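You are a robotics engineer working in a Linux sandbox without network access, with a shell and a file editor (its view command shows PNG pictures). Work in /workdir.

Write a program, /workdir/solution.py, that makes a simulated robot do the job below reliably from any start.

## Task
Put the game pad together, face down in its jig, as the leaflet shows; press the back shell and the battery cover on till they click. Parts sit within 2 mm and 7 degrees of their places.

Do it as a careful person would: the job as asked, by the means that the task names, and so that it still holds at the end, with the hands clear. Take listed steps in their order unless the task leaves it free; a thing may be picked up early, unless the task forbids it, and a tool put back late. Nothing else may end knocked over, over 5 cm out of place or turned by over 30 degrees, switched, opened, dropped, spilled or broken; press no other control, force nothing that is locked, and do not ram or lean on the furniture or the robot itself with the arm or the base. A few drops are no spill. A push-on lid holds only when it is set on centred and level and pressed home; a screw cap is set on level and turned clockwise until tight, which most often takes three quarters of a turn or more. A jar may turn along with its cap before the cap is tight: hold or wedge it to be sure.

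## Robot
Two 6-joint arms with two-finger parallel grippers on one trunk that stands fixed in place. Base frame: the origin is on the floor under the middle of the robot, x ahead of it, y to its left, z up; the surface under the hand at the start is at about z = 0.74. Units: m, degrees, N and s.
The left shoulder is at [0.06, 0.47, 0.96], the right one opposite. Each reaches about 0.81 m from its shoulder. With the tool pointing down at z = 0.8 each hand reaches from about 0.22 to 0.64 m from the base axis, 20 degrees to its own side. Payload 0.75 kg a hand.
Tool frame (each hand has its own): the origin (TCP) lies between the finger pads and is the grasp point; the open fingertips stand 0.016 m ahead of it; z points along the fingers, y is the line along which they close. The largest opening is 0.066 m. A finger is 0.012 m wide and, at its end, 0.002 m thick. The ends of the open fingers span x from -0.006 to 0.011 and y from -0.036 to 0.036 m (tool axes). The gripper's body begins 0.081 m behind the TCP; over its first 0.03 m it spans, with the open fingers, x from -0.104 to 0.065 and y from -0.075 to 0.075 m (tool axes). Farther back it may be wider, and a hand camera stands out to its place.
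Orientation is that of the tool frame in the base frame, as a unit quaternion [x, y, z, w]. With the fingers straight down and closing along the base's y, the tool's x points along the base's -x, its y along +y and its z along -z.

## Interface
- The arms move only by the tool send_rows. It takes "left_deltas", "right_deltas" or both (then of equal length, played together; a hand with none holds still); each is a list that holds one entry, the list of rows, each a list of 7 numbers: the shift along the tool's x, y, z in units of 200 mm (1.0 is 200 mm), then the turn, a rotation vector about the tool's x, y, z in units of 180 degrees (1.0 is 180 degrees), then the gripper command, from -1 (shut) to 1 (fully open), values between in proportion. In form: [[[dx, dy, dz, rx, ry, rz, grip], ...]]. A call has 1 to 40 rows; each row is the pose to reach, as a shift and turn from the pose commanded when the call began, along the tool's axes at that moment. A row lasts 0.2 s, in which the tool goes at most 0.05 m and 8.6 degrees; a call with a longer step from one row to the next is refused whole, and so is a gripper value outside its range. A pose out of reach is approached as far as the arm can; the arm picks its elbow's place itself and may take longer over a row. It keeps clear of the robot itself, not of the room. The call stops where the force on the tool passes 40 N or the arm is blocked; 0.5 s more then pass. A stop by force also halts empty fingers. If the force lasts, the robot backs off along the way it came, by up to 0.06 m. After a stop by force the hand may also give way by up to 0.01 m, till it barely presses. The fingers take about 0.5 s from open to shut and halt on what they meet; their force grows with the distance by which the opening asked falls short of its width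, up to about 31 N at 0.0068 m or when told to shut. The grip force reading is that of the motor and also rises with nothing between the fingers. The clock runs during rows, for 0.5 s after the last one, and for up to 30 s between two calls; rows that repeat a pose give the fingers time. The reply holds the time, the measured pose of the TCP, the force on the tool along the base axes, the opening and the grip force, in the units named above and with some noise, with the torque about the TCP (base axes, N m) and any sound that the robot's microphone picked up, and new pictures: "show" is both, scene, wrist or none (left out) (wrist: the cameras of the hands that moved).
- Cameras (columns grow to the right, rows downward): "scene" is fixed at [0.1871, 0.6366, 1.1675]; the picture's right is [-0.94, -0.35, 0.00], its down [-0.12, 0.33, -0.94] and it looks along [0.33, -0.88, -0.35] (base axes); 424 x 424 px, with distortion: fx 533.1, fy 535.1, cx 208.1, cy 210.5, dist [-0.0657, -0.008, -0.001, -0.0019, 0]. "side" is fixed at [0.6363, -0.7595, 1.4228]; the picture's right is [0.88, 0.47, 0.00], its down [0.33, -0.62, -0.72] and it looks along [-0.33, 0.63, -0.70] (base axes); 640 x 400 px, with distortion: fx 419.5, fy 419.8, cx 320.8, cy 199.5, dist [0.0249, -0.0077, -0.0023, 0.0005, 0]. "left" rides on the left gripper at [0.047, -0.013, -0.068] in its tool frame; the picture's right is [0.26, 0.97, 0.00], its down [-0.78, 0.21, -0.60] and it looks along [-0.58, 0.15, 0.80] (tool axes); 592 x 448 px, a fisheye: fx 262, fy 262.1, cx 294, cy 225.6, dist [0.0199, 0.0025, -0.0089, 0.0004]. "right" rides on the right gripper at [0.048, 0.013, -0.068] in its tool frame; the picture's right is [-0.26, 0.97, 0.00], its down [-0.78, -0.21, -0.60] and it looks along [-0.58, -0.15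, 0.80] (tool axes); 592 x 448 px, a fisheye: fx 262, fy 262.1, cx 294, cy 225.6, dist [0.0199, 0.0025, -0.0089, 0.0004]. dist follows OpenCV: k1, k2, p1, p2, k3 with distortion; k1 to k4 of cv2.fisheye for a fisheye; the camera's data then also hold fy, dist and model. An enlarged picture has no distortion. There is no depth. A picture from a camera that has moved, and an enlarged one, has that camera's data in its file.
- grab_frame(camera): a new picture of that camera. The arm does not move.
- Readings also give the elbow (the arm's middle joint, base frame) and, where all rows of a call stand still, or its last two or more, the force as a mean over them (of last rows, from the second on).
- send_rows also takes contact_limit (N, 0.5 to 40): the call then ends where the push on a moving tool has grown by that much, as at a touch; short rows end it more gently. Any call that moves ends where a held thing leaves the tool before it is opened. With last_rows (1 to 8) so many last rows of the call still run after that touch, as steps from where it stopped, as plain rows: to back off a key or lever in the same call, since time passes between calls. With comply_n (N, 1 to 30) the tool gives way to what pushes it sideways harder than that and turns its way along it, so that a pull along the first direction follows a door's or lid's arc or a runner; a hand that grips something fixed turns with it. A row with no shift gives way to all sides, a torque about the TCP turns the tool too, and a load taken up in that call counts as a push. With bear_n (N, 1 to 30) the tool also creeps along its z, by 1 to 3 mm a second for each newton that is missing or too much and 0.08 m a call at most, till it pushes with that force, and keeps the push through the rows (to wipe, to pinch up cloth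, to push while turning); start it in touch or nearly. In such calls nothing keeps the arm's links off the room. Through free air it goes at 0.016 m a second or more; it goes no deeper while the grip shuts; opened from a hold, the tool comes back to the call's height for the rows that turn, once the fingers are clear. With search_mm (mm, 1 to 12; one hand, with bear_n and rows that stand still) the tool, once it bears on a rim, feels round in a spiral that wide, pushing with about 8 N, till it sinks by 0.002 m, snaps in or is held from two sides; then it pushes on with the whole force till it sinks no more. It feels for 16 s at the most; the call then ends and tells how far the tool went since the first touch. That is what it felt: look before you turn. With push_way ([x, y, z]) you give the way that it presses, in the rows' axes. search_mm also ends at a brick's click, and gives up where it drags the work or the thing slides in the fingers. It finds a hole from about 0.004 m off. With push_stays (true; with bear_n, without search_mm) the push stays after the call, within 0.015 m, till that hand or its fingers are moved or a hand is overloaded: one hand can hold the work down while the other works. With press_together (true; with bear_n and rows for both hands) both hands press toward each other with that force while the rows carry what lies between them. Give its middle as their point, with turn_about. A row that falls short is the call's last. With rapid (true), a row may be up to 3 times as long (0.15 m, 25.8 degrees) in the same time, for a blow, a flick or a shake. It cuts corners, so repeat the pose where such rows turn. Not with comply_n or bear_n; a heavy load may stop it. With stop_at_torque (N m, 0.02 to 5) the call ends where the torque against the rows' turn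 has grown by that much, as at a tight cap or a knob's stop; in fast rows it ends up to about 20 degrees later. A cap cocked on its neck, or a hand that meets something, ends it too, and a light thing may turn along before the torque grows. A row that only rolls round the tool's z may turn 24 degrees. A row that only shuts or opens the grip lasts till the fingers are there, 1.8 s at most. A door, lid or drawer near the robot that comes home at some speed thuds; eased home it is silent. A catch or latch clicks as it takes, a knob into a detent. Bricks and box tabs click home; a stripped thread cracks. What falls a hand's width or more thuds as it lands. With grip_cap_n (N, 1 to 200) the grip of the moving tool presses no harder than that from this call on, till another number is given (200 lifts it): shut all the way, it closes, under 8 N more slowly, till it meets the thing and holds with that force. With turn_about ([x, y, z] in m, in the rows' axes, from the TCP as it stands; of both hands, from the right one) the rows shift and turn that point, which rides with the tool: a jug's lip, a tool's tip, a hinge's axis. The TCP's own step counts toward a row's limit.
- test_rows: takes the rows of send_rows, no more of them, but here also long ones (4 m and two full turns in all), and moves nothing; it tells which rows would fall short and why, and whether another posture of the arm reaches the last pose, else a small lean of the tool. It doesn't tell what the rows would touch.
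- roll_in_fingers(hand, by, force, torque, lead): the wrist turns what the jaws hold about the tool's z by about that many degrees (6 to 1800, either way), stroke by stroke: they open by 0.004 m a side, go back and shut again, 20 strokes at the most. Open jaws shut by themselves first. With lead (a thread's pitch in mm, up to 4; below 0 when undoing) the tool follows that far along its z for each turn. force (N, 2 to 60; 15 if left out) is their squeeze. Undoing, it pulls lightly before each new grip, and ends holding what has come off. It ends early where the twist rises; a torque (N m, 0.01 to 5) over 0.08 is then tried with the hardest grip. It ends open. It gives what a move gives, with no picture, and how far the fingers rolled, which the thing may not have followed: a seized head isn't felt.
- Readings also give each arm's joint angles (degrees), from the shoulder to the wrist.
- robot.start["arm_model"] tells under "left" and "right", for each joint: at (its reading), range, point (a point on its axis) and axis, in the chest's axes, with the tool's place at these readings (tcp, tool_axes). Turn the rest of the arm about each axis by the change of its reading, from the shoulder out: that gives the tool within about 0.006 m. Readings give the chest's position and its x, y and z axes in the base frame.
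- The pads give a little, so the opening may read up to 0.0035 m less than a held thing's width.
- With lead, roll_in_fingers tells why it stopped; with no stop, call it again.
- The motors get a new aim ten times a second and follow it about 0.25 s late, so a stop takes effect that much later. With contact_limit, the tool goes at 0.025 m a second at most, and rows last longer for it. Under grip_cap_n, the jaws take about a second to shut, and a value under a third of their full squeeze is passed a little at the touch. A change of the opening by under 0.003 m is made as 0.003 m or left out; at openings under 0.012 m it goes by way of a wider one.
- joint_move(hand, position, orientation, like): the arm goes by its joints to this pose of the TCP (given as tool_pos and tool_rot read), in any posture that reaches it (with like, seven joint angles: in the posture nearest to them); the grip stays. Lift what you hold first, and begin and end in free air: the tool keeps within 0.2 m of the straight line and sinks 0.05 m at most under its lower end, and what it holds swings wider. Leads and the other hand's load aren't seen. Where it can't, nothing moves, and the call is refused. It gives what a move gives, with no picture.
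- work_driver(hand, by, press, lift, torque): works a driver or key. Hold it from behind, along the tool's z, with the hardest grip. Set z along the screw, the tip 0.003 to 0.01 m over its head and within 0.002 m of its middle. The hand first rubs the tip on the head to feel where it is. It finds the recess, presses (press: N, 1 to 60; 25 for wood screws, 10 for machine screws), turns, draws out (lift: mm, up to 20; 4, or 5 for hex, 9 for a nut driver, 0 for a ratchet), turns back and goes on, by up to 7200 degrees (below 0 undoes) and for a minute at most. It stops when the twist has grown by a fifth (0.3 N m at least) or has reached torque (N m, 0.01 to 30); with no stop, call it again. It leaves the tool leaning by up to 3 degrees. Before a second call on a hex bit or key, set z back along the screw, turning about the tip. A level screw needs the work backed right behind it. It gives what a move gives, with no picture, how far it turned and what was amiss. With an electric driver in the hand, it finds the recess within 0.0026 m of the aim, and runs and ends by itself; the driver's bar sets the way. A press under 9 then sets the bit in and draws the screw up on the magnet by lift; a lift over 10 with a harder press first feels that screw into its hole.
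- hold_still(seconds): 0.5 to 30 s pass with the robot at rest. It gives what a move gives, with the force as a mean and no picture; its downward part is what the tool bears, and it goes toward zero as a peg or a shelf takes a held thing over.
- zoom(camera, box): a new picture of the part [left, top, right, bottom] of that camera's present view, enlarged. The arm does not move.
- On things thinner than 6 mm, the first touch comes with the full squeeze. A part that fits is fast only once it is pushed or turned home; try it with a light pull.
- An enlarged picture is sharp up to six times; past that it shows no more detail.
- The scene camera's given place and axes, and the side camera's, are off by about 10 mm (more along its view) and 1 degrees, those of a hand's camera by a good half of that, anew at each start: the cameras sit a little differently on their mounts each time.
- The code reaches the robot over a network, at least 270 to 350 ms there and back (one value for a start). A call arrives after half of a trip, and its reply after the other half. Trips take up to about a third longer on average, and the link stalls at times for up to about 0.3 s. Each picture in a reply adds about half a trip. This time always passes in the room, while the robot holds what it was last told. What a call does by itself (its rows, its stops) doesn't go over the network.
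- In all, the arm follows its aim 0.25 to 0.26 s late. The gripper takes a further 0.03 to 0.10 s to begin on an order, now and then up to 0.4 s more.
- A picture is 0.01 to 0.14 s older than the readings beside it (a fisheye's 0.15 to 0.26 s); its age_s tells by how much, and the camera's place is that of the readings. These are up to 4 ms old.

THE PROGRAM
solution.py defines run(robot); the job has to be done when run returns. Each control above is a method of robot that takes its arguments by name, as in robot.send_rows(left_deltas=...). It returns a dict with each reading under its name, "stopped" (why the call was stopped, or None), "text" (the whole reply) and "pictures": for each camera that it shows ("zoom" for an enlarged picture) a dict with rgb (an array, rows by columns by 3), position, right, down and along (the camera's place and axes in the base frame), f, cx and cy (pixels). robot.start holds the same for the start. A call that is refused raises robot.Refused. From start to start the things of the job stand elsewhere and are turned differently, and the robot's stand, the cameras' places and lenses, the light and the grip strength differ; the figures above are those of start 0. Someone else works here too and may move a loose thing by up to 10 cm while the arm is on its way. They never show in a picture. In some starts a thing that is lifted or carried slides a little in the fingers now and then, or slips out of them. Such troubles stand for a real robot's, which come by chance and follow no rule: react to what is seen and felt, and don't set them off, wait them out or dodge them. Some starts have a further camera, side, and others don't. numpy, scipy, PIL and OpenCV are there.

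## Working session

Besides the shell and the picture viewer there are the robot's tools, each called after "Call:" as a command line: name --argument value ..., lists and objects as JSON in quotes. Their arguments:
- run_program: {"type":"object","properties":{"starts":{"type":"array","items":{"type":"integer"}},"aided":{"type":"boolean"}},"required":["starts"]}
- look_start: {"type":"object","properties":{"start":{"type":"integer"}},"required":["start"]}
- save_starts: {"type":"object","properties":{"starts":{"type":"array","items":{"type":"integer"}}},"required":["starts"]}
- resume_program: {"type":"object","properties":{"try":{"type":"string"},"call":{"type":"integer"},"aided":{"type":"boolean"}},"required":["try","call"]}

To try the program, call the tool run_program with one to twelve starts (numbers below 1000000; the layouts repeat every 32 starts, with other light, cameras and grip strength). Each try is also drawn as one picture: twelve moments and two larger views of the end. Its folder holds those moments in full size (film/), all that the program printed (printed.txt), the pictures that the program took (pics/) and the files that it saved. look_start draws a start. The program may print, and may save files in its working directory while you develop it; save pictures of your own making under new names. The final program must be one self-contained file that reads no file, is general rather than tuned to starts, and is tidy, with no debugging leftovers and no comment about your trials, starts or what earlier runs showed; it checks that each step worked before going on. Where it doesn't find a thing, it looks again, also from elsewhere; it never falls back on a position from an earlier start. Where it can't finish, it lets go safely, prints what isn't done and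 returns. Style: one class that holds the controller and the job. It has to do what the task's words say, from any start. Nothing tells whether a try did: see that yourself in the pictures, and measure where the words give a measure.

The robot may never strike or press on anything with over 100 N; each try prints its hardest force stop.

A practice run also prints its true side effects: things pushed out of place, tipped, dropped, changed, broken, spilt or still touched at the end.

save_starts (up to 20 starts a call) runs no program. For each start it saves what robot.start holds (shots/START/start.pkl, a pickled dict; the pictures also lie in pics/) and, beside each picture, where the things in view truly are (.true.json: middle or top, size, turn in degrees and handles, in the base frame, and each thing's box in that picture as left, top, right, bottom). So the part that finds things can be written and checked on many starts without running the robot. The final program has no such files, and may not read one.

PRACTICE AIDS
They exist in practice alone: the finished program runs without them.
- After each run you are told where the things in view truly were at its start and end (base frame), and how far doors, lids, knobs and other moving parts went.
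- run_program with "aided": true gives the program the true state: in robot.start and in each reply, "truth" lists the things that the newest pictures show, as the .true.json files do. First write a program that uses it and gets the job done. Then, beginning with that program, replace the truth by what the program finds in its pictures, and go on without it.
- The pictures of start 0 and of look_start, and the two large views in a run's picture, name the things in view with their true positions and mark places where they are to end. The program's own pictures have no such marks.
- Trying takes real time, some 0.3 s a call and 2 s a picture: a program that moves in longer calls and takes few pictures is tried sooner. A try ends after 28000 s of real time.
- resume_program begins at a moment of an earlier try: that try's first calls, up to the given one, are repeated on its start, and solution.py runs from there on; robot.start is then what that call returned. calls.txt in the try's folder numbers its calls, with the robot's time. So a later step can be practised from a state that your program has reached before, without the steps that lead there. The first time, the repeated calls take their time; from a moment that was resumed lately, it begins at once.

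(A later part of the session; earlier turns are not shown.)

```bash
cd /workdir && sed -n 420,900p core.py
```

```text
                         for share in (1 - np.cos(np.linspace(0, np.pi, count + 1)[1:])) / 2])

    def route(self, arm, waypoints, pace):
        """Joint angles along straight lines through the hand poses."""
        path = [arm.q]
        for start, end in zip([self.hand_pose(arm), *waypoints], waypoints):
            for hand in self.line(arm, start, end, pace):
                q = self.joints_for(arm, hand, path[-1])
                path += list(np.linspace(path[-1], q, int(np.abs(q - path[-1]).max() / 0.2) + 2)[1:])
        return path

    def follow(self, arm, path, touching):
        """Take the joints along a path.

        The aim leads each joint by its friction. At the end it goes to the middle of the dead
        band, where the joint does not creep. Free moves also refine the dead band's model.
        """
        aims, lead = [], np.zeros(6)
        for before, q in zip(path, path[1:]):
            sag, band = self.dead_band(arm, q)
            lead = np.clip(lead + 15 * (q - before), -band, band)
            if not aims:
                aims.append(before - sag + 0.8 * lead)
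            aims.append(q - sag + lead)
        aims += [aims[-1], path[-1] - sag]
        reply = self.send(arm, [self.forward(arm, q)[0] for q in aims])
        if not touching and not reply['stopped']:
            miss = np.clip(arm.q - path[-1], -0.006, 0.006)
            arm.bias += 0.15 * miss
            arm.slack = np.clip(arm.slack - 0.05 * miss * lead / band, -0.001, 0.003)
        return reply

    def move(self, arm, *waypoints, pace=35, touching=False):
        return self.follow(arm, self.route(arm, waypoints, pace), touching)

    def creep(self, arm, goal, point, joints, touching=False, stir=0, drift=(0, 0)):
        """Make a small move with only some joints, while friction holds the others.

        The point that rides with the hand goes where the goal pose has it; the wrist alone cannot
        set its height. With stir, the wrist then feels round in a spiral, out to that radius and
        back, and makes up for the drift that the soft arm shows when it presses on something.
        """
        hand = self.hand_pose(arm)
        now = apply(hand @ inv(goal), point)
        tool, jacobian = self.forward(arm, arm.q + arm.errors[:6])
        jacobian[:3] += np.cross(jacobian[3:].T, now - tool[:3, 3]).T

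        def turns(change, moving):
            weights = np.array([1, 1, SHOULDER in moving, 12, 12, 60])
            return np.eye(6)[:, moving] @ np.linalg.pinv((jacobian[:, moving].T * weights).T) @ (change * weights)

        end = arm.q + turns(np.r_[point - now, hand[:3, :3] @ difference(hand, goal)[3:]], joints)
        path = list(np.linspace(arm.q, end, int(norm(point - now) / 1.5) + 2))
        if stir:
            turn = np.arange(32) / 8
            spiral = stir * np.interp(turn, (0, 1.5, 4), (0.3, 1, 0.1)) * np.exp(2j * np.pi * turn) - complex(*drift)
            path += [end + turns(np.r_[spot.real, spot.imag, np.zeros(4)], WRIST) for spot in spiral]
        return self.follow(arm, path, touching)

    def raised(self, arm, hand, height):
        """The hand pose lifted to that height above the table, and drawn in as far as the arm's length requires."""
        lifted = flat(z=max(0, self.table + height - hand[2, 3])) @ hand
        excess = max(0, self.reach(arm, lifted) - max(self.reach(arm, hand), MAX_REACH))
        inward = (arm.shoulder - hand[:3, 3])[:2]
        return flat(*excess * inward / norm(inward)) @ lifted

    def travel(self, arm, goal, height=CROSSING):
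        """Go to a pose, crossing the table with the fingertips at least that far above it.

        Where the wrist cannot swing straight round, it takes an easy posture on the way.
        """
        here = self.hand_pose(arm)
        if norm((goal - here)[:2, 3]) < 15 and norm(difference(here, goal)[3:]) < 0.2:
            height = max(here[2, 3], goal[2, 3]) - self.table
        start, end = (self.raised(arm, hand, height) for hand in (here, goal))
        try:
            self.move(arm, start, end, goal)
        except Unreachable:
            middle = self.easiest_hand((start + end)[:3, 3] / 2 + (0, 0, 50), 0, [arm])[1]
            self.move(arm, start, middle, end, goal)

    def set_grip(self, arm, opening, **options):
        arm.grip = float(np.clip(opening, 0, FULL_OPENING))
        self.send(arm, [arm.aim], **options)

    def park(self, arm):
        self.travel(arm, downward((310, arm.side * 330, self.table + 190), 0, 0), 130)

    # ------------------------------------------------------------------------ pictures

    def photograph(self, arm, points=None):
        """A picture from the hand camera: the whole view, or enlarged round the given points."""
        if points is None:
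            picture = self.robot.grab_frame(camera=arm.name)['pictures'][arm.name]
        else:
            wide = self.robot.start['pictures'][arm.name]
            height, width = wide['rgb'].shape[:2]
            pixels = self.project(Record(lens=wide), apply(inv(self.camera_pose(arm, arm.q)), points))
            low, high = np.clip([pixels.min(0), pixels.max(0)], (60, 0), (width - 60, height))
            half = np.clip((high - low).max() / 2, 50, height / 2 - 20)
            centre = np.clip((low + high) / 2, half, np.subtract((width, height), half))
            box = [int(value) for value in np.r_[centre - half, centre + half]]
            picture = self.robot.zoom(camera=arm.name, box=box)['pictures']['zoom']
        return Record(arm=arm, q=arm.q, opening=arm.opening, lens=picture, rgb=picture['rgb'].astype(np.float32))

    @staticmethod
    def project(view, points):
        """The pixels of points that are given in the camera's frame."""
        lens = view.lens
        if lens.get('model') == 'fisheye':
            radius = np.maximum(norm(points[..., :2], axis=-1), 1e-9)
            angle = np.arctan2(radius, points[..., 2])
            scale = angle * np.polyval([*lens['dist'][::-1], 1], angle ** 2) / radius
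        else:
            scale = 1 / np.maximum(points[..., 2], 1e-3)
        return points[..., :2] * scale[..., None] * lens['f'] + (lens['cx'], lens['cy'])

    @staticmethod
    def sample(image, pixels, border=cv2.BORDER_REPLICATE):
        return cv2.remap(image, pixels.astype(np.float32), None, cv2.INTER_LINEAR, borderMode=border)

    @staticmethod
    def tints(rgb, blur=1.0):
        """The logarithms of red over green, of blue over green and of the brightness."""
        levels = np.log(cv2.GaussianBlur(rgb, (0, 0), blur) + 4)
        return np.dstack([levels[..., 0] - levels[..., 1], levels[..., 2] - levels[..., 1], levels.mean(2)])

    @staticmethod
    def commonest_tint(tints):
        """The tint that prevails among the bright pixels, which is the table's."""
        bright = tints[tints[:, 2] > np.percentile(tints[:, 2], 90) - 0.6]
        tint = np.median(bright, axis=0)
        for _ in range(5):
            tint = np.median(bright[norm(bright[:, :2] - tint[:2], axis=1) < 0.06], axis=0)
        return tint

    @staticmethod
    def colour_map(tints, colour):
        """How well each pixel matches a colour, from 0 to 1. The tints are relative to the table's."""
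        red, blue, light = np.moveaxis(tints, 2, 0)
        warm = red - blue
        return {
            'table': lambda: ramp(np.hypot(red, blue), 0.05, 0.03) * ramp(light, -0.7, -0.5),
            'teal': lambda: ramp(red, -0.07, -0.16) * ramp(blue - 0.25 * red, -0.05, 0),
            'green': lambda: ramp(red, -0.04, -0.14) * ramp(blue - 0.25 * red, -0.02, -0.07),
            'orange': lambda: ramp(red, 0.16, 0.26) * ramp(red + 0.7 * blue, 0.04, 0.1),
            'yellow': lambda: ramp(blue, -0.18, -0.3) * ramp(red + 0.6 * blue, 0, -0.05),
            'cream': lambda: ramp(warm + 0.4 * light.clip(0), 0.11, 0.17) * ramp(warm, 0.45, 0.35) * ramp(red, 0, 0.04),
            'white': lambda: ramp(red, 0.015, 0.035) * ramp(warm, 0.25, 0.15) * ramp(light, -0.5, -0.3),
            'dark': lambda: (ramp(light - 12 * red.clip(0, 0.05), -0.7, -0.85) * ramp(red, -0.14, -0.05)
                             * ramp(warm, 0.35, 0.2)),
        }[colour]().astype(np.float32)

    # ------------------------------------------------------------------------ fitting shapes to pictures

    @staticmethod
    def fingers(opening, length=60, margin=0.0):
        """The ends of both fingers, as bodies in the hand's frame."""
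        corners = []
        for back in (-margin, length):
            near, far = 5.03 + 0.194 * back + margin, -5.03 - 0.342 * back - margin
            inner = opening / 2 - 0.08 + 0.095 * back - margin
            outer = opening / 2 + 1.42 + 0.459 * back + margin
            corners += [(x, y, -back) for x in (near, far) for y in (inner, outer)]
        return [solid(np.multiply(corners, (1, side, 1))) for side in (1, -1)]

    @staticmethod
    def hidden(body, eye, points, behind=False):
        """Which points the body hides from the eye; with behind, also those that it stands behind."""
        normals, offsets = body.planes[:, :3], body.planes[:, 3] + 0.05
        slopes = (points - eye) @ normals.T
        crossings = -(normals @ eye + offsets) / np.where(np.abs(slopes) < 1e-9, 1e-9, slopes)
        enter = np.where(slopes < 0, crossings, 0).max(1)
        leave = np.where(slopes >= 0, crossings, np.inf).min(1)
        return enter < (leave if behind else np.minimum(leave, 1))

    def visible_edges(self, view, shape, placed, obstacles):
        """Points on the shape's edges that the camera sees at that pose in its frame.

        Returns the points, their pixels, the edges' normals in the picture (pointing away from
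        the part's colour) and their types: 0 for an outline, 1 for a mark, 2 for a crease.
        """
        loops = []
        for body in shape.solids:
            rays = apply(placed, body.points)
            image = np.float32(rays[:, :2] / rays[:, 2:].clip(1))
            loops.append((body.points[cv2.convexHull(image, clockwise=True, returnPoints=False)[:, 0]], 0))
        loops += [(loop[::-1], 1) for loop in shape.marks] + [(loop, 2) for loop in shape.creases]
        points, ahead, types = [], [], []
        for loop, kind in loops:
            loop = np.vstack([loop, loop[:1]])
            along = np.r_[0, np.cumsum(norm(np.diff(loop, axis=0), axis=1))]
            places = np.linspace(0.03, along[-1], int(np.clip(along[-1] / 0.8, 12, 200)), endpoint=False)
            for target, offset in ((points, 0), (ahead, 0.02)):
                target.append(np.transpose([np.interp(places + offset, along, column) for column in loop.T]))
            types.append(np.full(len(places), kind))
        points, ahead, types = np.vstack(points), np.vstack(ahead), np.concatenate(types)
        in_camera = apply(placed, points)
        pixels = self.project(view, in_camera)
        tangents = self.project(view, apply(placed, ahead)) - pixels
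        normals = tangents[:, ::-1] * (-1, 1) / norm(tangents, axis=1)[:, None].clip(1e-9)
        seen = ((pixels > 4) & (pixels < np.subtract(view.rgb.shape[1::-1], 4))).all(1)
        for bodies, frame, behind in [(shape.solids, placed, False), *obstacles]:
            for body in bodies:
                if not body.hollow and seen.any():
                    seen[seen] = ~self.hidden(body, inv(frame)[:3, 3], apply(inv(frame), in_camera[seen]), behind)
        return points[seen], pixels[seen], normals[seen], types[seen]

    def edge_offsets(self, image, pixels, normals, radius):
        """How far along its normal each edge truly lies, in pixels, and how distinct it is."""
        offsets = np.linspace(-1.3, 1.3, 41) * radius[:, None]
        profiles = np.mean([self.sample(image, (pixels + side * normals[:, ::-1] * (1, -1))[:, None]
                                        + offsets[..., None] * normals[:, None]) for side in (-1.5, 0, 1.5)], axis=0)
        if image.ndim == 2:
            response = ndimage.correlate1d(profiles, np.r_[np.ones(5), 0, -np.ones(5)] / 5, axis=1).clip(0)
        else:
            slopes = norm(np.gradient(profiles, axis=1), axis=2) / (offsets[:, 1:2] - offsets[:, :1])
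            response = np.sqrt(slopes / 10)
        peaks = (response[:, 1:-1] >= response[:, 2:]) & (response[:, 1:-1] > response[:, :-2])
        nearness = np.exp(-(offsets / radius[:, None]) ** 2 * (0.5 if image.ndim == 2 else 1.0))
        scores = (response * nearness)[:, 1:-1] * peaks
        rows, best = np.arange(len(pixels)), scores.argmax(1) + 1
        before, top, after = (response[rows, best + i] for i in (-1, 0, 1))
        fraction = np.clip(0.5 * (before - after) / np.minimum(before - 2 * top + after, -1e-6), -1, 1)
        return offsets[rows, best] + fraction * 0.065 * radius, ramp(top, 0.2, 0.6) * (scores.max(1) > 0)

    def refine(self, view, shape, start, guess, covariance, stages, obstacles):
        """Pull a shape's pose onto the picture's edges, in stages of (image, search radius).

        Returns the pose, the share of edge points that match and how many more match than miss.
        """
        placed, prior = start, inv(covariance)
        for image, radius in stages:
            points, pixels, normals, types = self.visible_edges(view, shape, placed, obstacles)
            if len(points) < 15:
                return Record(pose=guess, match=0.0, support=-np.inf)
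            reach = np.maximum(radius * view.lens['f'] / apply(placed, points)[:, 2], 2.5)
            offsets, strength = self.edge_offsets(image, pixels, normals, reach)
            if image.ndim == 2:
                strength *= types <= (radius <= 4)
            strength *= min(1, (8 if radius > 1 else 50) / len(points))
            jacobian = np.transpose([((self.project(view, apply(placed @ step(change), points)) - pixels)
                                      * normals).sum(1) for change in np.eye(6) * 1e-4]) * 1e4
            noise, change, pull = np.maximum(reach / 5, 0.7), np.zeros(6), prior @ difference(guess, placed)
            for softness in (4, 2, 1, 1, 1):
                misses = (offsets - jacobian @ change) / noise
                weights = strength / (1 + (misses / softness) ** 2) / noise ** 2
                change = np.linalg.solve((jacobian.T * weights) @ jacobian + prior, jacobian.T @ (weights * offsets) - pull)
            placed = placed @ step(change)
        matched = (strength > 0.3 * strength.max()) & (np.abs(misses) < 1.5)
        change = difference(guess, placed)
        return Record(pose=placed, match=matched.mean(), support=(2 * matched - 1).sum() - change @ prior @ change / 2)

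    def fit(self, view, shape, colour, guess, covariance, obstacles=(), turns=(0,)):
        """Fit a shape to a picture, from a guess of its pose in the camera's frame.

        One search first follows the border of the part's colour, another only sharp edges. The
        better one is tried again at each of the turns (degrees) that the part may have. Besides
        what refine gives, the result tells how much of the part's top has the right colour.
        """
        tints = self.tints(view.rgb, 1.5)
        tints -= np.r_[view.arm.white[:2], np.percentile(tints[..., 2], 80)].astype(np.float32)
        colours = self.colour_map(tints, colour)
        edges = cv2.GaussianBlur(np.sqrt(view.rgb / view.rgb.mean() * 30000), (0, 0), 0.8)
        doubt = np.sqrt(np.diag(covariance))
        widest = min(3 * doubt[:3].max() + doubt[3:].max() * shape.size[0], 0.7 * shape.size[0])
        fine = [(edges, radius) for radius in (1.2, 0.8, 0.5, 0.35, 0.3)]
        searches = [[(colours, radius) for radius in (30, 15, 15, 8, 8, 4, 4, 2) if radius <= widest],
                    [(edges, radius) for radius in (4, 4, 2.5, 2) if radius <= widest]]
        best = max((self.refine(view, shape, guess, guess, covariance, stages, obstacles)
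                    for stages in [searches[0] + fine, searches[1] + fine, fine[1:]]), key=lambda result: result.support)
        others = [self.refine(view, shape, best.pose @ flat(yaw=turn), guess @ flat(yaw=turn), covariance, fine, obstacles)
                  for turn in turns[1:]]
        best = max([best, *others], key=lambda result: result.support)
        _, pixels, normals, types = self.visible_edges(view, shape, best.pose, obstacles)
        inside = (pixels - normals * 1.5 * view.lens['f'] / best.pose[2, 3])[types == 0]
        best.tone = 1.0
        if len(inside):
            rim, middle = self.sample(colours, np.array([inside, (inside + inside.mean(0)) / 2])).mean(1)
            best.tone = min(rim, middle + 0.15)
        return best

    def finger_obstacles(self, view):
        return [(self.fingers(view.opening, margin=0.8), view.arm.tips, True)]

    @staticmethod
    def corners(shape, margin):
        length, width, height = shape.size
        return np.vstack([outline(length + 2 * margin, width + 2 * margin, width / 4 + margin, z, corner_points=3)
                          for z in (-margin / 2, height + margin / 2)])

    # ------------------------------------------------------------------------ finding things on the table

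    def top_view(self, view, height):
        """The tints of a wide picture, laid flat on a level at that height above the table."""
        cells = np.moveaxis(np.indices(MAP_SIZE), 0, 2) + MAP_CORNER
        points = apply(inv(self.camera_pose(view.arm, view.q)), np.dstack([cells, np.full(MAP_SIZE, self.table + height)]))
        tints = self.tints(self.sample(view.rgb, self.project(view, points), cv2.BORDER_CONSTANT))
        tints -= view.arm.white.astype(np.float32)
        bare = (np.hypot(tints[..., 0], tints[..., 1]) < 0.04) & (tints[..., 2] > -0.8)
        coarse = np.float32([np.where(bare, tints[..., 2], 0)[::4, ::4], bare[::4, ::4]])
        total, count = ndimage.gaussian_filter(coarse, (0, 6, 6))
        tints[..., 2] -= cv2.resize(total / (count + 1e-3), MAP_SIZE[::-1])
        return tints

    def detect(self, view, kinds):
        """Patches in a wide picture that have the colour and size of these kinds of part.

        A plausible one also has the expected details and lies on the bare table or on the rest.
        """
        tints = self.top_view(view, 8)
        eye = self.camera_pose(view.arm, view.q)[:3, 3]
        table = self.colour_map(tints, 'table')
        ground, on_table = (np.zeros(MAP_SIZE), True) if self.mat is None else (self.ground_map(None), self.mat.any(1)[:, None])
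        found = []
        for kind in kinds:
            shape, colour = SHAPES[KINDS[kind][0]], KINDS[kind][1]
            mask = ndimage.binary_opening((self.colour_map(tints, colour) > 0.5) & on_table, iterations=2)
            for contour in cv2.findContours(mask.astype(np.uint8), cv2.RETR_EXTERNAL, cv2.CHAIN_APPROX_NONE)[0]:
                (column, row), sides, angle = cv2.minAreaRect(contour)
                centre = np.add((row, column), MAP_CORNER)
                slant = norm(centre - eye[:2]) / (eye[2] - self.table)
                base = min(self.map_value(ground, centre), 40)
                size = (np.sort(sides)[::-1] + 1) * (1 - max(base - 8, 0) / (eye[2] - self.table))
                excess = (size - shape.size[:2]) / (5 + 0.09 * np.array(shape.size[:2]))
                excess /= np.where(excess > 0, 1 + slant, 1)
                fill = cv2.contourArea(contour) / max(sides[0] * sides[1], 1)
                if abs(excess[0]) > 1.3 or not -2.5 < excess[1] < 1.5 or fill < 0.45 or slant > 2:
                    continue
                patch = cv2.drawContours(np.zeros(MAP_SIZE, np.uint8), [contour], 0, 1, -1)
                distance = cv2.distanceTransform(1 - patch, cv2.DIST_L2, 3)
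                surround, beyond = (table[(distance > near) & (distance < near + 6)].mean() for near in (4, 28))
                pierced = (norm(np.argwhere(patch > mask) - (row, column), axis=1) > 25).sum() > 25
                light = tints[cv2.erode(patch, np.ones((9, 9))) > 0, 2]
                plausible = np.abs(excess).max() < 1 and fill > 0.6 and {
                    'rubber': len(light) and np.median(light) - light.min() > 0.5, 'board': True,
                    'front shell': pierced and beyond > 0.45 and surround < 0.65,
                    'back shell': surround > 0.45 and not pierced}.get(kind, surround > 0.45)
                if kind in ('rubber', 'board') and surround < 0.75:
                    base = max(base, REST_HEIGHT)
                seen_at = base + (17 if kind == 'front shell' else 0.55 * shape.size[2])
                centre += (eye[:2] - centre) * (seen_at - 8) / (eye[2] - self.table - 8)
                yaw = 90 - angle if sides[0] > sides[1] else -angle
                found.append(Record(kind=kind, shape=shape, colour=colour, pose=flat(*centre, self.table + base, yaw),
                                    plausible=plausible, doubt=slant + norm(excess) + 3 * (not plausible)))
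        return found

    def front_shells(self, views):
        found = [part for view in views for part in self.detect(view, ['front shell']) if part.plausible]
        return sorted(found, key=lambda part: part.doubt)

    @staticmethod
    def same(part, other):
        """Whether two records stand for one thing."""
        return (other.colour == part.colour and (part.kind, other.kind) != ('cover', 'back shell')
                and norm((other.pose - part.pose)[:2, 3]) < 4 + other.shape.size[1] / 2)

    def unknown_parts(self, views, kinds):
        """What may be parts of these kinds in the wide pictures and is not yet known, the likeliest first."""
        found = []
        for part in sorted((part for view in views for part in self.detect(view, kinds)), key=lambda part: part.doubt):
            known = any(self.same(part, other) for other in self.fitted + self.parts + found)
            if not known and (self.mat is None or self.map_value(self.mat, part.pose[:3, 3])):
                found.append(part)
        return found

    def overviews(self, arm, shift):
        """Wide pictures of the arm's side of the table, from places that are shifted forward and outward."""
        views = []
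        for x, y, heading, tilt in [(350, 70, 25, 0), (440, 130, 10, 10), (440, 300, 0, 5), (350, 300, -5, 0)]:
            place = (x + shift[0], arm.side * (y + shift[1]), self.table + 170)
            self.travel(arm, downward(place, -arm.side * heading, tilt), 130)
            views.append(self.photograph(arm))
        if arm.white is None:
            arm.white = self.commonest_tint(self.tints(views[0].rgb)[60:260, 200:400].reshape(-1, 3))
        return views

    def map_clutter(self, views):
        """Map the work area. What is not bare table stands low within it, and tall beyond the table's borders."""
        bare = np.max([self.colour_map(self.top_view(view, 0), 'table') for view in views], axis=0) > 0.5
        bare = ndimage.binary_opening(bare, iterations=3) | self.footprint(apply(self.shell.pose, outline(220, 105, 5, 0)))
        whole = bare.copy()
        for part in self.parts:
            raised = part.pose[2, 3] > self.table + 4
            patch = self.footprint(apply(part.pose, self.corners(part.shape, 35 if raised else 14)))
            whole |= patch & (part.shape.size[0] > 40)
            bare |= patch & (not raised)
        labels = ndimage.label(whole)[0]
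        whole = ndimage.binary_fill_holes(labels == np.bincount(labels[whole]).argmax())
        distances = norm(np.moveaxis(np.indices(MAP_SIZE), 0, 2) + MAP_CORNER - self.shell.pose[:2, 3], axis=2)
        low = ndimage.binary_opening(whole & ~bare, iterations=4)
        near_edge = np.flatnonzero(whole.sum(1) > 300)[0]
        whole[:near_edge + 20] = whole[near_edge + 20]
        self.mat = ndimage.binary_erosion(whole, iterations=10) & (distances < WORK_RADIUS)
        self.mat[:near_edge] = False
        labels = ndimage.label(self.mat)[0]
        self.mat = labels == np.bincount(labels[self.mat]).argmax()
        whole[:near_edge + 20] = True
        self.clutter = np.clip(2.5 * ndimage.distance_transform_edt(~whole), (REST_HEIGHT - 2) * low, 130)

    def survey(self, views):
        """Note the loose parts and the clutter round the jig. Returns whether all the parts were seen."""
        self.parts, self.mat = [], None
        off_jig = self.height_map(None, 3) == 0
        self.parts = [part for part in self.unknown_parts(views, list(KINDS)[1:])
                      if part.plausible and self.map_value(off_jig, part.pose[:3, 3])]
        self.map_clutter(views)
        self.parts = [part for part in self.parts if self.map_value(self.mat, part.pose[:3, 3])]
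        return not Counter(task.kind for task in STEPS) - Counter(part.kind for part in self.parts)

    # ------------------------------------------------------------------------ calibration

    def measure_fingers(self, arm):
        """Find the fingertips in the camera's frame, which also tells where the camera truly sits."""
        self.set_grip(arm, 30)
        shape = Record(size=(30, 30, 1), solids=self.fingers(arm.opening, length=45), marks=[], creases=[])
        ends = np.array([(x, y, z) for x in (-9, 9) for y in (-27, 27) for z in (6, -14)])
        results = []
        for x, y in [(400, 170), (340, 90), (420, 60), (330, 230)]:
            self.travel(arm, downward((x, arm.side * y, self.table + 110), -arm.side * 50, 0), 110)
            view = self.photograph(arm, apply(self.hand_pose(arm), ends))
            results += [self.fit(view, shape, 'dark', flat(z=depth) @ arm.tips, spread(9, 9, 9, 0.8, 0.8)) for depth in (0, 12, -12)]
            best = max(results, key=lambda result: result.support)
            if best.match > 0.95:
                break
        if best.match < FAIR_MATCH:
            raise RuntimeError(f'the {arm.name} camera does not get a clear view of its fingers')
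        arm.mount, arm.tips = arm.mount @ arm.tips @ inv(best.pose), best.pose
        self.set_grip(arm, FULL_OPENING)

    def viewpoints(self, arm):
        """Hand poses, varied in heading and tilt, from which the camera sees the front shell."""
        centre = apply(self.shell.pose, np.array([0, 0, 17]))
        azimuth = np.degrees(self.bearings(arm, self.shell.pose)[0])
        camera = inv(arm.tips)
        ray = camera[:3, :3] @ (0, -0.28, 0.96)
        poses = []
        for turn, tilts, nearest in [(0, (25, 35, 45), 170), (45, (10, 25, 40), 190), (25, (35, 45), 280),
                                     (-25, (40, 45), 200), (-45, (10, 25, 40), 190), (0, (0, 10, 20, 30), 200)]:
            options = [downward(centre, azimuth + turn, tilt) @ pose(-camera[:3, 3] - distance * ray)
                       for tilt in tilts for distance in range(nearest, nearest + 150, 25)]
            poses += [hand for hand in options if self.strain(arm, hand) < 8 and hand[0, 3] > 240][:1]
        return poses

    def solve_calibration(self):
        """Fit the errors of both arms, and the front shell's place, to all sightings of that shell."""
        doubts = np.tile(np.r_[np.radians([1, 1.2, 1.2, 2.5, 2, 3]), 1.5, 1.5, 1.5, np.radians([0.4] * 3)], 2)
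        noise = np.repeat([0.5, np.radians(0.15)], 3)

        def residuals(values):
            errors, shell = dict(zip(('left', 'right'), values[:24].reshape(2, 12))), flat(*values[24:])
            misses = [difference(shell, self.camera_pose(arm, q, errors[arm.name]) @ seen) / noise
                      for arm, q, seen in self.sightings]
            return np.r_[np.ravel(misses), values[:24] / doubts, (values[26] - TABLE_HEIGHT) / 3]

        shell = self.shell.pose
        start = np.r_[self.arms[0].errors, self.arms[1].errors, shell[:3, 3], np.degrees(np.arctan2(shell[1, 0], shell[0, 0]))]
        values = least_squares(residuals, start, x_scale=np.r_[doubts, 5, 5, 5, 1], loss='soft_l1', f_scale=2).x
        self.arms[0].errors, self.arms[1].errors = values[:24].reshape(2, 12)
        self.shell.pose, self.table = flat(*values[24:]), values[26]

    def calibrate(self, arm):
        """Learn the arm's errors by looking at the front shell from several sides."""
        count, shell = 0, self.shell
        near, far = spread(5, 5, 5, 1.5, 2), spread(20, 20, 25, 4, 5)
        for hand in self.viewpoints(arm) * 2:
            self.travel(arm, hand, 90)
            guess = shell.pose if count else (self.front_shells([self.photograph(arm)]) + [shell])[0].pose
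            view = self.photograph(arm, apply(guess, self.corners(shell.shape, 15)))
            camera = self.camera_pose(arm, view.q)
            results = (self.fit(view, shell.shape, 'teal', inv(camera) @ guess @ flat(z=rise, yaw=turn), doubt,
                                self.finger_obstacles(view), (0, 180))
                       for doubt, rise, turn in [(near, 0, 0), (far, 0, 0), (far, 0, 180), (far, -15, 0), (far, 15, 180)])
            result = next((result for result in results if result.match > 0.8), None)
            if result:
                if not self.sightings:
                    shell.pose = camera @ result.pose
                self.sightings.append((arm, view.q, result.pose))
                self.solve_calibration()
                count += 1
                if count == 6:
```

```bash
cd /workdir && sed -n 900,1500p core.py
```

```text
                if count == 6:
                    break
        if count < 3:
            raise RuntimeError(f'the {arm.name} camera does not get a clear view of the front shell')

    def prepare(self):
        """Look over the table, calibrate both arms and find the parts."""
        views = []
        for arm in self.arms:
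            self.take_aim(arm)
            self.park(arm)
        for shift in VIEW_SHIFTS:
            for arm in self.arms:
                self.clear_way(arm)
                views += self.overviews(arm, shift)
                if shift is VIEW_SHIFTS[0]:
                    self.measure_fingers(arm)
            shells = self.front_shells(views)
            if shells:
                break
        else:
            raise RuntimeError('the front shell is not to be seen')
        self.shell = shells[0]
        for arm in self.arms:
            self.clear_way(arm)
            self.calibrate(arm)
        if not self.survey(views):
            for arm in self.arms:
                self.clear_way(arm)
                views += self.overviews(arm, VIEW_SHIFTS[1])
            self.survey(views)

    # ------------------------------------------------------------------------ planning

    @staticmethod
    def map_cells(points):
        return np.clip(np.rint(points[..., :2] - MAP_CORNER).astype(int), 0, np.subtract(MAP_SIZE, 1))

    def map_value(self, layer, points):
        cells = self.map_cells(points)
        return layer[cells[..., 0], cells[..., 1]]

    def footprint(self, points):
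        """The map's cells under the convex body round some points."""
        hull = cv2.convexHull(self.map_cells(points)[:, ::-1].astype(np.int32))
        return cv2.fillConvexPoly(np.zeros(MAP_SIZE, np.uint8), hull, 1) > 0

    def height_map(self, without, margin):
        """How high the jig and the parts but one stand above the table, widened by the margin."""
        heights = np.zeros(MAP_SIZE, np.float32)
        bodies = [apply(self.shell.pose, points) for points in JIG]
        others = [apply(part.pose, body.points) for part in self.fitted + self.parts if part is not without
                  for body in part.shape.solids]
        for index, points in enumerate(bodies + others):
            layer = self.footprint(points)
            top = points[:, 2].max() - self.table
            heights[layer] = top if index < len(bodies) else np.maximum(heights[layer], top)
        return cv2.dilate(heights, disc(margin))

    def ground_map(self, without):
        """How high a part would lie that has fallen there."""
        return np.maximum(self.height_map(without, 0), self.clutter)

    def needed_lift(self, heights, hands, closed, opened, load=()):
        """How much higher the hand and the points of its load would have to be to touch nothing, between two openings."""
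        back, across = np.reshape(np.meshgrid([0, 3, 7, 12, 20, 35, 60], np.linspace(0, 1, 5)), (2, -1))
        x = 5 + 0.194 * back - across * (10 + 0.536 * back)
        fingers = [(x, side * (opened / 2 + 1.5 + 0.46 * back), -back) for side in (1, -1)]
        fingers += [(x[back == 0], np.full(5, side * closed / 2), np.zeros(5)) for side in (1, -1)]
        body = [(x, y, z) for x in (-104, -50, 0, 65) for y in (-75, -35, 0, 35, 75) for z in (-97, -160, -240)]
        body += [(60, y, -80) for y in (-25, 0, 25)] + list(load)
        points = np.einsum('...ij,nj->...ni', hands[..., :3, :3], np.vstack([np.hstack(fingers).T, body])) + hands[..., None, :3, 3]
        return (self.map_value(heights, points) + self.table - points[..., 2]).max(-1)

    @staticmethod
    def grips(kind):
        """The ways to hold a part: the hand's pose in the part's frame, and what speaks against each."""
        force, levels, sides = GRIPS[KINDS[kind][0]]
        grips = []
        for level in levels:
            for heading, width, shift in sides:
                for tilt in range(0, 45, 5):
                    ahead = shift - 5 + 0.12 * tilt + 5 * np.cos(np.radians(tilt))
                    hand = flat(yaw=heading) @ downward((ahead, 0, level + 5 * np.sin(np.radians(tilt))), 0, tilt)
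                    cost = ((tilt - 10) / 15) ** 2 + (shift / 20) ** 2 + 3 * (level != levels[0]) + 8 * (width < 12)
                    grips.append(Record(hand=hand, width=width, level=level, force=force, cost=cost))
        return grips

    def crowding(self, part, hands, widths, gap, limit):
        """What speaks against hand poses for want of room; infinite if they need a lift over the limit."""
        widths = np.broadcast_to(widths, hands.shape[:-2])
        costs = np.zeros(widths.shape)
        maps = [self.height_map(part, margin) for margin in (1, 3, 6)] + [self.clutter]
        for width in np.unique(widths):
            chosen = widths == width
            tight, near, wide, tall = (self.needed_lift(heights, hands[chosen], width, min(width + gap, FULL_OPENING)).clip(0)
                                       for heights in maps)
            costs[chosen] = np.where(tight > limit, np.inf, 0.5 * tight + 0.4 * near + 0.15 * wide + 0.3 * (tall - 2).clip(0))
        return costs

    def spare_places(self, part):
        """Poses on the bare table where the part can be laid down to be gripped anew."""
        free = ndimage.distance_transform_edt(self.mat & (self.height_map(part, 0) + self.clutter < 1))
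        turns = [0] if part.shape is SHAPES['button'] else ALL_ROUND
        places = [flat(x, y, self.table, yaw) for x in range(270, 500, 20) for y in range(-280, 300, 20)
                  if self.map_value(free, np.array([x, y])) > part.shape.size[1] * 0.7 + 20 for yaw in turns]
        places = np.array(places).reshape(-1, 4, 4)
        rims = np.einsum('pij,nj->pni', places[:, :3, :3], outline(*part.shape.size[:2], 1, 0)) + places[:, None, :3, 3]
        return places[self.map_value(free, rims).min(1) > 12]

    def seats(self, task):
        return np.array([task.seat @ flat(yaw=turn) for turn in task.turns])

    def plan(self, part, task):
        """The best arm and grip for the part, and a spare place to take it to if it cannot go straight to its seat."""
        if lean(part.pose) > TOPPLED:
            return self.plan_righting(part) if part.shape.size[0] < FULL_OPENING - PICK_GAP else None
        grips = self.grips(part.kind)
        hands, costs, widths, levels = (np.array([getattr(grip, name) for grip in grips]) for name in ('hand', 'cost', 'width', 'level'))
        raised = part.pose[2, 3] > self.table + 4
        picks = flat(z=0 if raised else self.table - part.pose[2, 3]) @ part.pose @ hands
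        puts = self.base_of(task).pose @ self.seats(task)[:, None] @ hands
        pick_costs = costs + self.crowding(part, picks, widths, PICK_GAP, 1.5) + 30 * (raised & (levels == 0))
        put_costs = self.crowding(part, puts, widths, RELEASE_GAP, task.entry - 2.5)
        picking = np.array([pick_costs + self.strain(arm, picks) for arm in self.arms])
        putting = np.array([(put_costs + self.strain(arm, puts)).min(0) for arm in self.arms])
        direct = picking + putting
        arm, grip = np.unravel_index(direct.argmin(), direct.shape)
        best = Record(cost=direct.min(), arm=self.arms[arm], grip=grips[grip], spare=None)
        if best.cost > RELAY_COST:
            places = self.spare_places(part)
            resting = np.array([self.strain(arm, places[:, None] @ hands) for arm in self.arms])
            first = resting + picking[:, None]
            second = resting + np.where(levels < 0, np.inf, costs + putting)[:, None]
            totals = first.min((0, 2), initial=np.inf) + second.min((0, 2), initial=np.inf) + RELAY_COST
            if totals.min(initial=np.inf) < best.cost:
                place = totals.argmin()
                arm, grip = np.unravel_index(first[:, place].argmin(), picking.shape)
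                best = Record(cost=totals.min(), arm=self.arms[arm], grip=grips[grip], spare=places[place])
        return best if np.isfinite(best.cost) else None

    def plan_righting(self, part):
        """A plan to turn a toppled part as far toward upright as the wrist allows, and to lay it down so."""
        shape, force = part.shape, GRIPS[KINDS[part.kind][0]][0]
        width, round_part = shape.size[0], shape.size[0] == shape.size[1]
        axis = np.cross(part.pose[:3, 2], (0, 0, 1)) if round_part else part.pose[:3, 0]
        turns = ALL_ROUND if round_part and lean(part.pose) > 160 else (90, 270)
        centre, tilts = apply(part.pose, np.array([0, 0, 0.65 * shape.size[2]])), range(-35, 50, 5)
        picks = np.array([downward(centre, np.degrees(np.arctan2(axis[1], axis[0])) + turn, tilt) @ flat(z=2)
                          for turn in turns for tilt in tilts])
        lifts = (self.needed_lift(self.height_map(part, 1), picks, width, width + PICK_GAP) + 1).clip(0)
        picks[:, 2, 3] += lifts
        pick_costs = np.where(lifts > 7, np.inf, lifts + self.crowding(part, picks, width, PICK_GAP, 1.5))
        spots = np.unique(self.spare_places(part)[:, :3, 3], axis=0)[::3] + (0, 0, 7)
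        puts = np.array([[downward((0, 0, 0), heading, tilt) for heading in range(-150, 180, 30)] for tilt in tilts])
        puts = (np.array([pose(spot) for spot in spots])[:, None] @ puts[:, None]).reshape(len(tilts), -1, 4, 4)
        put_costs = self.crowding(part, puts, width, RELEASE_GAP, 0) + norm(puts[..., :3, 3] - centre, axis=-1) / 200
        leans = lean(puts[:, :1] @ inv(picks) @ part.pose)
        plans = []
        for arm in self.arms:
            putting = put_costs + self.strain(arm, puts)
            totals = leans / 2 + pick_costs + self.strain(arm, picks) + putting.min(1)[:, None]
            totals[leans > lean(part.pose) - 30] = np.inf
            tilt, pick = np.unravel_index(totals.argmin(), totals.shape)
            grip = Record(hand=inv(part.pose) @ picks[pick], width=width, level=None, force=force)
            place = puts[tilt, putting[tilt].argmin()] @ inv(grip.hand)
            place[2, 3] += self.table - surface(shape, place)[:, 2].min()
            plans.append(Record(cost=totals.min(), arm=arm, grip=grip, spare=place))
        best = min(plans, key=lambda plan: plan.cost)
        return best if np.isfinite(best.cost) else None

    def best_seat(self, arm, part, task):
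        """The turn of the seat that suits the part as it sits in the hand, or None if none does."""
        seats = self.seats(task)
        hands = self.base_of(task).pose @ seats @ inv(arm.held)
        costs = self.crowding(part, hands, arm.width, RELEASE_GAP, task.entry - 2) + self.strain(arm, hands, 12)
        return seats[costs.argmin()] if np.isfinite(costs.min()) else None

    def base_of(self, task):
        return next(part for part in [self.shell, *self.fitted] if part.kind == task.base)

    # ------------------------------------------------------------------------ close looks

    def cross_turn(self, view, placed, obstacles, doubt):
        """By how many degrees to turn the key so that the cross under its disc lies on sharp edges."""
        image = cv2.GaussianBlur(np.sqrt(view.rgb / view.rgb.mean() * 30000), (0, 0), 1.2).mean(2)
        turns, scores = np.arange(-45, 45), []
        for turn in turns:
            points, pixels, normals, _ = self.visible_edges(view, SHAPES['key'], placed @ flat(yaw=turn), obstacles)
            low = points[:, 2] < 7.5
            scores.append(0)
            if low.any():
                levels = self.sample(image, pixels[low, None] + np.c_[-4:5:2] * normals[low, None])
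                sharpness = np.abs(levels @ (0, -1, 0, 1, 0)) - np.abs(levels @ (-1, 1, 0, -1, 1))
                scores[-1] = (np.sqrt(sharpness.clip(0, 9)) - 1).sum()
        return turns[np.argmax(scores - np.minimum(np.radians(turns) ** 2 / doubt / 2, 8))]

    def surroundings(self, part, camera):
        """The bodies that may hide a part, with their poses in the camera's frame."""
        others = [other for other in [self.shell, *self.fitted, *self.parts]
                  if other is not part and norm(other.pose[:3, 3] - part.pose[:3, 3]) < 150]
        obstacles = [(other.shape.solids, inv(camera) @ other.pose, False) for other in others]
        if part is not self.shell:
            obstacles.append(([FLOOR], inv(camera) @ self.shell.pose, False))
        return obstacles

    def close_up(self, arm, part, margin):
        return self.photograph(arm, apply(part.pose, self.corners(part.shape, margin)))

    def sight(self, view, part, guess, doubt, turns=(0,)):
        """Fit a part to a picture. The guess and the result's pose are in the base frame."""
        camera = self.camera_pose(view.arm, view.q)
        obstacles = self.finger_obstacles(view) + self.surroundings(part, camera)
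        result = self.fit(view, part.shape, part.colour, inv(camera) @ guess, doubt, obstacles, turns)
        if part.kind == 'direction key' and doubt[5, 5] > np.radians(2.5) ** 2:
            turned = result.pose @ flat(yaw=self.cross_turn(view, result.pose, obstacles, doubt[5, 5]))
            result = self.fit(view, part.shape, part.colour, turned, spread(0.5, 0.5, 0.5, 0.3, 0.5), obstacles)
        result.pose = camera @ result.pose
        result.good, result.fair = (result.match > least and result.tone > 0.4 for least in (GOOD_MATCH, FAIR_MATCH))
        return result

    def sight_base(self, view, task):
        """The pose of what a step's part goes onto, as this picture has it."""
        base = self.base_of(task)
        result = self.sight(view, base, base.pose, spread(0.7, 0.7, 0.7, 0.2, 0.25))
        return result.pose if result.match > 0.6 else base.pose

    def sight_held(self, arm, part, margin=5):
        """Look how the part sits in the hand. Returns the picture, or None if the part is not seen there."""
        part.pose = self.hand_pose(arm) @ arm.held
        if not max(arm.width - 9, 6) < arm.opening < arm.width + 3:
            return None
        view = self.close_up(arm, part, margin)
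        hand, best = self.hand_pose(arm), None
        for shift, pivot in [(0, 0), (3, 0), (0, 15), (0, -15), (6, 0), (0, 30), (0, -30)]:
            held = step((0, 0, shift, 0, np.radians(pivot), 0)) @ arm.held
            result = self.sight(view, part, hand @ held, carry_spread(spread(1.5, 0.5, 1.5, 2, 2, pitch=4), held))
            if best is None or result.match > best.match + 0.08 and result.support > best.support + 8:
                best = result
            if best.match > 0.88:
                break
        if best.match > FAIR_MATCH:
            part.pose, arm.held = best.pose, inv(hand) @ best.pose
            return view

    # ------------------------------------------------------------------------ finding a part

    def easiest_hand(self, point, tilt, arms):
        """The arm and hand pose that reach a point most easily, with about that tilt."""
        options = [(arm, downward(point, heading, leaning), ((leaning - tilt) / 15) ** 2 + (arm is not self.busy))
                   for arm in arms for heading in range(-90, 91, 15) for leaning in range(0, 45, 5)]
< truncated lines 252-271 >
...arms)
        if not np.isfinite(self.strain(arm, hand)):
            return False
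        self.clear_way(arm)
        arm.grip = FULL_OPENING
        lift = self.needed_lift(self.ground_map(part), hand, FULL_OPENING, FULL_OPENING) + 15
        self.travel(arm, flat(z=max(lift, 35 + part.shape.size[0] / 4)) @ hand)
        view = self.close_up(arm, part, 12)
        turns = {'rubber': (0, 90), 'board': (0, 180)}.get(part.kind, (0,))
        result = self.sight(view, part, part.pose, spread(4, 4, 1, 0.4, 45 if part.kind == 'direction key' else 6), turns)
        if not result.good or result.match < 0.95:
            other = self.search_pose(view, part)
            if (other.good, other.support) > (result.good, 1.1 * result.support + 4):
                result = other
        found = (result.good or again and part.plausible and result.fair) and surface(part.shape, result.pose)[:, 2].min() > self.table - 4
        if found:
            part.pose = result.pose
        return found

    def candidates(self, kind):
        """Where a part of that kind may lie, the likeliest first. It looks round ever more widely."""
        known = [part for part in self.parts if part.kind == kind]
        yield from known[:1]
        yield from self.unknown_parts([self.look_down(self.busy)], [kind])[:2]
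        for shift in VIEW_SHIFTS:
            for arm in sorted(self.arms, key=lambda arm: arm is not self.busy):
                self.clear_way(arm)
                yield from self.unknown_parts(self.overviews(arm, shift), [kind])[:3]
            yield from known[1:]
            known = []

    def locate(self, task):
        """Find a loose part for the step, and put it first among the known ones."""
        tried = []
        for part in self.candidates(task.kind):
            self.forget(part)
            visits = sum(norm(part.pose[:2, 3] - place) < 10 for place in tried)
            tried.append(part.pose[:2, 3])
            with suppress(Unreachable):
                if visits < 3 and self.examine(part, task, visits > 0):
                    self.parts = [part] + [other for other in self.parts if not self.same(part, other)]
                    return part
        raise RuntimeError(f'no {task.kind} is to be found')

    def forget(self, part):
        self.parts = [other for other in self.parts if other is not part]

    def look_down(self, arm):
        """Rise from where the hand is and take a wide picture."""
        arm.grip = FULL_OPENING
        self.travel(arm, self.easiest_hand((*self.hand_pose(arm)[:2, 3], self.table + 130), 5, [arm])[1], 130)
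        return self.photograph(arm)

    # ------------------------------------------------------------------------ handling

    def clear_way(self, arm):
        self.busy = arm
        for other in self.arms:
            if other is not arm and other.side * self.hand_pose(other)[1, 3] < 300:
                self.park(other)

    def align(self, arm, goal, points, across, upright):
        """Nudge the hand until the points that ride with it are where the goal pose has them."""
        carried = apply(inv(goal), points)
        for attempt in range(8):
            errors = apply(self.hand_pose(arm), carried) - points
            slack = 1 + attempt / 7
            if abs(errors[:, 2].mean()) > upright * slack:
                self.creep(arm, goal, points.mean(0), [SHOULDER, *WRIST])
            elif norm(errors[:, :2], axis=1).max() > across * slack:
                self.creep(arm, goal, points.mean(0), WRIST)
            else:
                break

    def pick_up(self, part, plan):
        """Grip the part and lift it. Returns whether it is in the hand."""
        arm, grip = plan.arm, plan.grip
        self.clear_way(arm)
        arm.grip = min(grip.width + PICK_GAP, FULL_OPENING)
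        goal = part.pose @ grip.hand
        self.travel(arm, flat(z=surface(part.shape, part.pose)[:, 2].max() + 4 - lowest_tip(goal)) @ goal)
        result = self.sight(self.close_up(arm, part, 6), part, part.pose, spread(1.5, 1.5, 1, 0.4, 1.5 + 2 * (part.kind == 'direction key')))
        if not result.fair:
            return False
        part.pose = result.pose
        goal = part.pose @ grip.hand
        self.move(arm, goal, pace=4)
        self.align(arm, goal, goal[None, :3, 3], 1.0, 0.9)
        if grip.level == 0:
            self.creep(arm, flat(z=-1.5) @ goal, goal[:3, 3] - (0, 0, 1.5), [SHOULDER, *WRIST], touching=True)
        arm.held, arm.width = inv(self.hand_pose(arm)) @ part.pose, grip.width
        arm.held[1, 3] = inv(grip.hand)[1, 3]
        self.set_grip(arm, 0, grip_cap_n=grip.force)
        self.clicked = False
        self.move(arm, flat(z=15) @ self.hand_pose(arm), pace=6)
        return self.sight_held(arm, part) is not None

    def carry(self, arm, part, goal):
        """Take the held part to a hand pose, low over what lies between, so that it would not fall far."""
        here = self.hand_pose(arm)
        hands = np.array([here, *self.line(arm, here, goal, 22)])
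        ground = cv2.dilate(self.ground_map(part).clip(6).astype(np.float32), disc(20))
        grid = np.mgrid[-0.5:0.5:7j, -0.5:0.5:3j, 0:1:2j].reshape(3, -1).T * part.shape.size
        lifts = self.needed_lift(ground, hands, arm.width, arm.width, apply(arm.held, grid))
        heights = np.minimum(hands[:, 2, 3] + lifts + 12, self.table + CROSSING)
        hands[:, 2, 3] = ndimage.uniform_filter1d(ndimage.maximum_filter1d(heights, 3), 3)
        try:
            self.move(arm, *hands, goal)
        except Unreachable:
            self.travel(arm, goal)

    def release(self, arm):
        arm.grip = min(arm.width + RELEASE_GAP, FULL_OPENING)
        self.send(arm, [arm.aim] * 3)
        self.move(arm, flat(z=22) @ self.hand_pose(arm), pace=6)

    def lay_down(self, arm, part, place):
        """Lay the held part on the table, unless it is lost on the way."""
        self.carry(arm, part, flat(z=8) @ place @ inv(arm.held))
        carried = arm.held
        if self.sight_held(arm, part) is None and arm.opening < max(arm.width - 9, 6):
            return
        if not np.isfinite(self.strain(arm, place @ inv(arm.held), 15)):
            place = place @ inv(carried) @ arm.held
            place[2, 3] += self.table - surface(part.shape, place)[:, 2].min()
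        goal = place @ inv(arm.held)
        lift = max(0, self.needed_lift(self.height_map(part, 0), goal, arm.width, arm.width))
        self.move(arm, flat(z=lift - 0.5) @ goal, pace=3, touching=True)
        part.pose = place
        self.release(arm)

    def put_back(self, arm, part):
        """Lay down what the hand still holds. If it has lost the part, suppose that to lie below it."""
        if arm.grip > 0:
            return
        self.send(arm, [arm.aim] * 4)
        if arm.opening > 6:
            places = self.spare_places(part)
            hands = places @ inv(arm.held)
            costs = (self.strain(arm, hands, 12) + self.crowding(part, hands, arm.width, RELEASE_GAP, 20)
                     + norm(places[:, :3, 3] - part.pose[:3, 3], axis=1) / 100)
            self.lay_down(arm, part, places[costs.argmin()])
        if arm.grip == 0:
            part.pose[2, 3] = self.table + np.median(self.ground_map(part)[self.footprint(surface(part.shape, part.pose))])

    def insert(self, arm, part, task):
        """Carry the held part to its seat and probe till it engages. Returns the seat if it has."""
        ends = np.array([(side * 0.4 * part.shape.size[0], 0, 0) for side in (1, -1)])
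        seat, drift = None, np.zeros(2)
        for attempt in range(10):
            if seat is None:
                seat = self.best_seat(arm, part, task)
                if seat is None:
                    return None
                self.carry(arm, part, flat(z=task.entry + 7) @ self.base_of(task).pose @ seat @ inv(arm.held))
            view = self.sight_held(arm, part, 20)
            if view is None:
                return None
            target = self.sight_base(view, task) @ seat
            goal = target @ inv(arm.held)
            lift = max(0, self.needed_lift(self.height_map(part, 0), goal, arm.width, min(arm.width + RELEASE_GAP, FULL_OPENING)))
            if lift > task.entry - 2 or not np.isfinite(self.strain(arm, goal, 15)):
                seat = None
                continue
            mouth, probe = flat(z=task.entry + 2), flat(z=max(lift, task.entry - 3))
            if norm(difference(self.hand_pose(arm), goal)[3:]) > np.radians(1.5):
                self.move(arm, flat(z=task.entry + 5) @ goal, pace=5)
            self.align(arm, mouth @ goal, apply(mouth @ target, ends), 0.55, 1.0)
            self.creep(arm, probe @ goal, (probe @ target)[:3, 3], [SHOULDER, *WRIST], True, min(2.5 * attempt, 4), drift)
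            *aside, height = (self.hand_pose(arm) @ arm.held - target)[:3, 3]
            drift = np.clip(drift + np.multiply(aside, 0.7 if attempt else 1.3), -4, 4)
            if height < task.entry - 1.2:
                if height > lift + 1.5:
                    self.move(arm, flat(z=lift + 0.3) @ goal, pace=2, touching=True)
                self.sight_held(arm, part)
                if apply(inv(target) @ part.pose, ends)[:, 2].max() < task.entry - 1:
                    return seat
            self.move(arm, flat(z=task.entry + 6) @ goal, pace=5)

    def press(self, spot, force=None):
        """Press down on a spot with shut fingers: with that force, or else lightly. Returns the arm.

        The shoulder is the softest joint, so the force is upright when the aim swings round the shoulder.
        """
        arm, hand = self.easiest_hand(spot, 0, self.arms)
        hand = hand @ flat(-3 * min(1, (180 - lean(hand)) / 10))
        hand = flat(z=spot[2] - lowest_tip(hand)) @ hand
        self.clear_way(arm)
        arm.grip = 0
        self.travel(arm, flat(z=8) @ hand)
        over = flat(z=2.5) @ hand
        self.align(arm, over, over[None, :3, 3], 1.2, 1.2)
        if force:
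            outward = (spot - arm.shoulder) / norm(spot - arm.shoulder)
            way = outward * outward[2] - (0, 0, 1)
            self.send(arm, [arm.aim] * 16, bear_n=force, push_way=(way / norm(way) @ arm.aim[:3, :3]).tolist())
            self.take_aim(arm)
        else:
            self.creep(arm, flat(z=-3) @ hand, hand[:3, 3] - (0, 0, 3), [SHOULDER, *WRIST], touching=True)
        self.move(arm, flat(z=12) @ self.hand_pose(arm), pace=10, touching=True)
        arm.grip = FULL_OPENING
        self.move(arm, flat(z=25) @ hand)
        return arm

    def seating(self, arm, part, task, seat):
        """Look at a part that was let go. Returns its pose relative to the seat, or None if it is not there."""
        view = self.close_up(arm, part, 20)
        target = self.sight_base(view, task) @ seat
        result, other = (self.sight(view, part, guess, spread(0.7, 0.7, 0.8, 2, 1.5)) for guess in (target, part.pose))
        if (other.good, other.support) > (result.good, result.support + 4):
            result = other
        offset = inv(target) @ result.pose
        if result.fair and norm(offset[:2, 3]) < 2.5:
            part.pose = result.pose
            return offset

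    def settle(self, arm, part, task, seat):
        """Check that the part that was let go lies in its seat, and press it home. Returns whether it is in."""
        spots = np.array(PRESS_SPOTS[KINDS[part.kind][0]], float)
        for attempt in range(6):
            offset = self.seating(arm, part, task, seat)
            if offset is None or not task.clicks and norm(offset[:2, 3]) > 1.5 and lean(offset) > 6 and attempt:
                return False
            rises = (apply(offset, spots) - spots)[:, 2]
            latched = self.clicked or not task.clicks
            if latched and rises.max() < 1.3 + 0.3 * attempt and lean(offset) < 5 + 0.7 * attempt:
                return True
            spot = spots[0 if not latched and rises.max() < rises[0] + 1 else rises.argmax()]
            arm = self.press(apply(part.pose, spot), None if latched else min(22 + 3 * attempt, 30))
        return False

    def bring(self, part, task):
        """Take the part one stage toward its seat. Returns the seat if the part was let go in it."""
        plan = self.plan(part, task)
        if plan is None:
            raise RuntimeError(f'the {task.kind} lies where it cannot be gripped')
        with suppress(Unreachable, self.robot.Refused):
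            if self.pick_up(part, plan):
                if plan.spare is not None:
                    self.lay_down(plan.arm, part, plan.spare)
                elif (seat := self.insert(plan.arm, part, task)) is not None:
                    self.release(plan.arm)
                    return seat
        self.put_back(plan.arm, part)

    def taken_seat(self, part, task):
        """The seat in which the part lies already, or None."""
        for seat in self.seats(task):
            offset = difference(self.base_of(task).pose @ seat, part.pose)
            if norm(offset[:2]) < 2 and offset[2] < task.entry - 1 and norm(offset[3:]) < np.radians(9):
                return seat

    def install(self, task):
        """Do one step of the leaflet."""
        seat = None
        for _ in range(12):
            with suppress(Unreachable):
                part = self.locate(task)
                seat = self.taken_seat(part, task) if seat is None else None
                if seat is None:
                    seat = self.bring(part, task)
                if seat is not None and self.settle(self.busy, part, task, seat):
                    self.forget(part)
                    part.pose = self.base_of(task).pose @ seat
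                    self.fitted.append(part)
                    return
        raise RuntimeError(f'the {task.kind} does not go into its place')

    def withdraw(self, arm):
        """Let go of what the hand still holds, close above the ground, and take the hand clear."""
        with suppress(Unreachable, self.robot.Refused):
            if arm.grip == 0 and arm.opening > 6:
                hand = self.hand_pose(arm)
                lift = self.needed_lift(self.ground_map(None), hand, arm.width, arm.width)
                self.move(arm, flat(z=min(0, lift + 10)) @ hand, pace=6, touching=True)
                self.release(arm)
        with suppress(Unreachable, self.robot.Refused):
            arm.grip = FULL_OPENING
            self.park(arm)

    def assemble(self):
        """Do the whole job, or as much of it as can be done."""
        try:
            self.prepare()
            for task in STEPS:
                self.install(task)
            print('The game pad is assembled.')
        except (RuntimeError, self.robot.Refused) as trouble:
            print(f'Stopped, as {trouble}. Not fitted:', ', '.join(task.kind for task in STEPS[len(self.fitted):]))
        for arm in self.arms:
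            self.withdraw(arm)


def run(robot):
    GamePadAssembler(robot).assemble()
```

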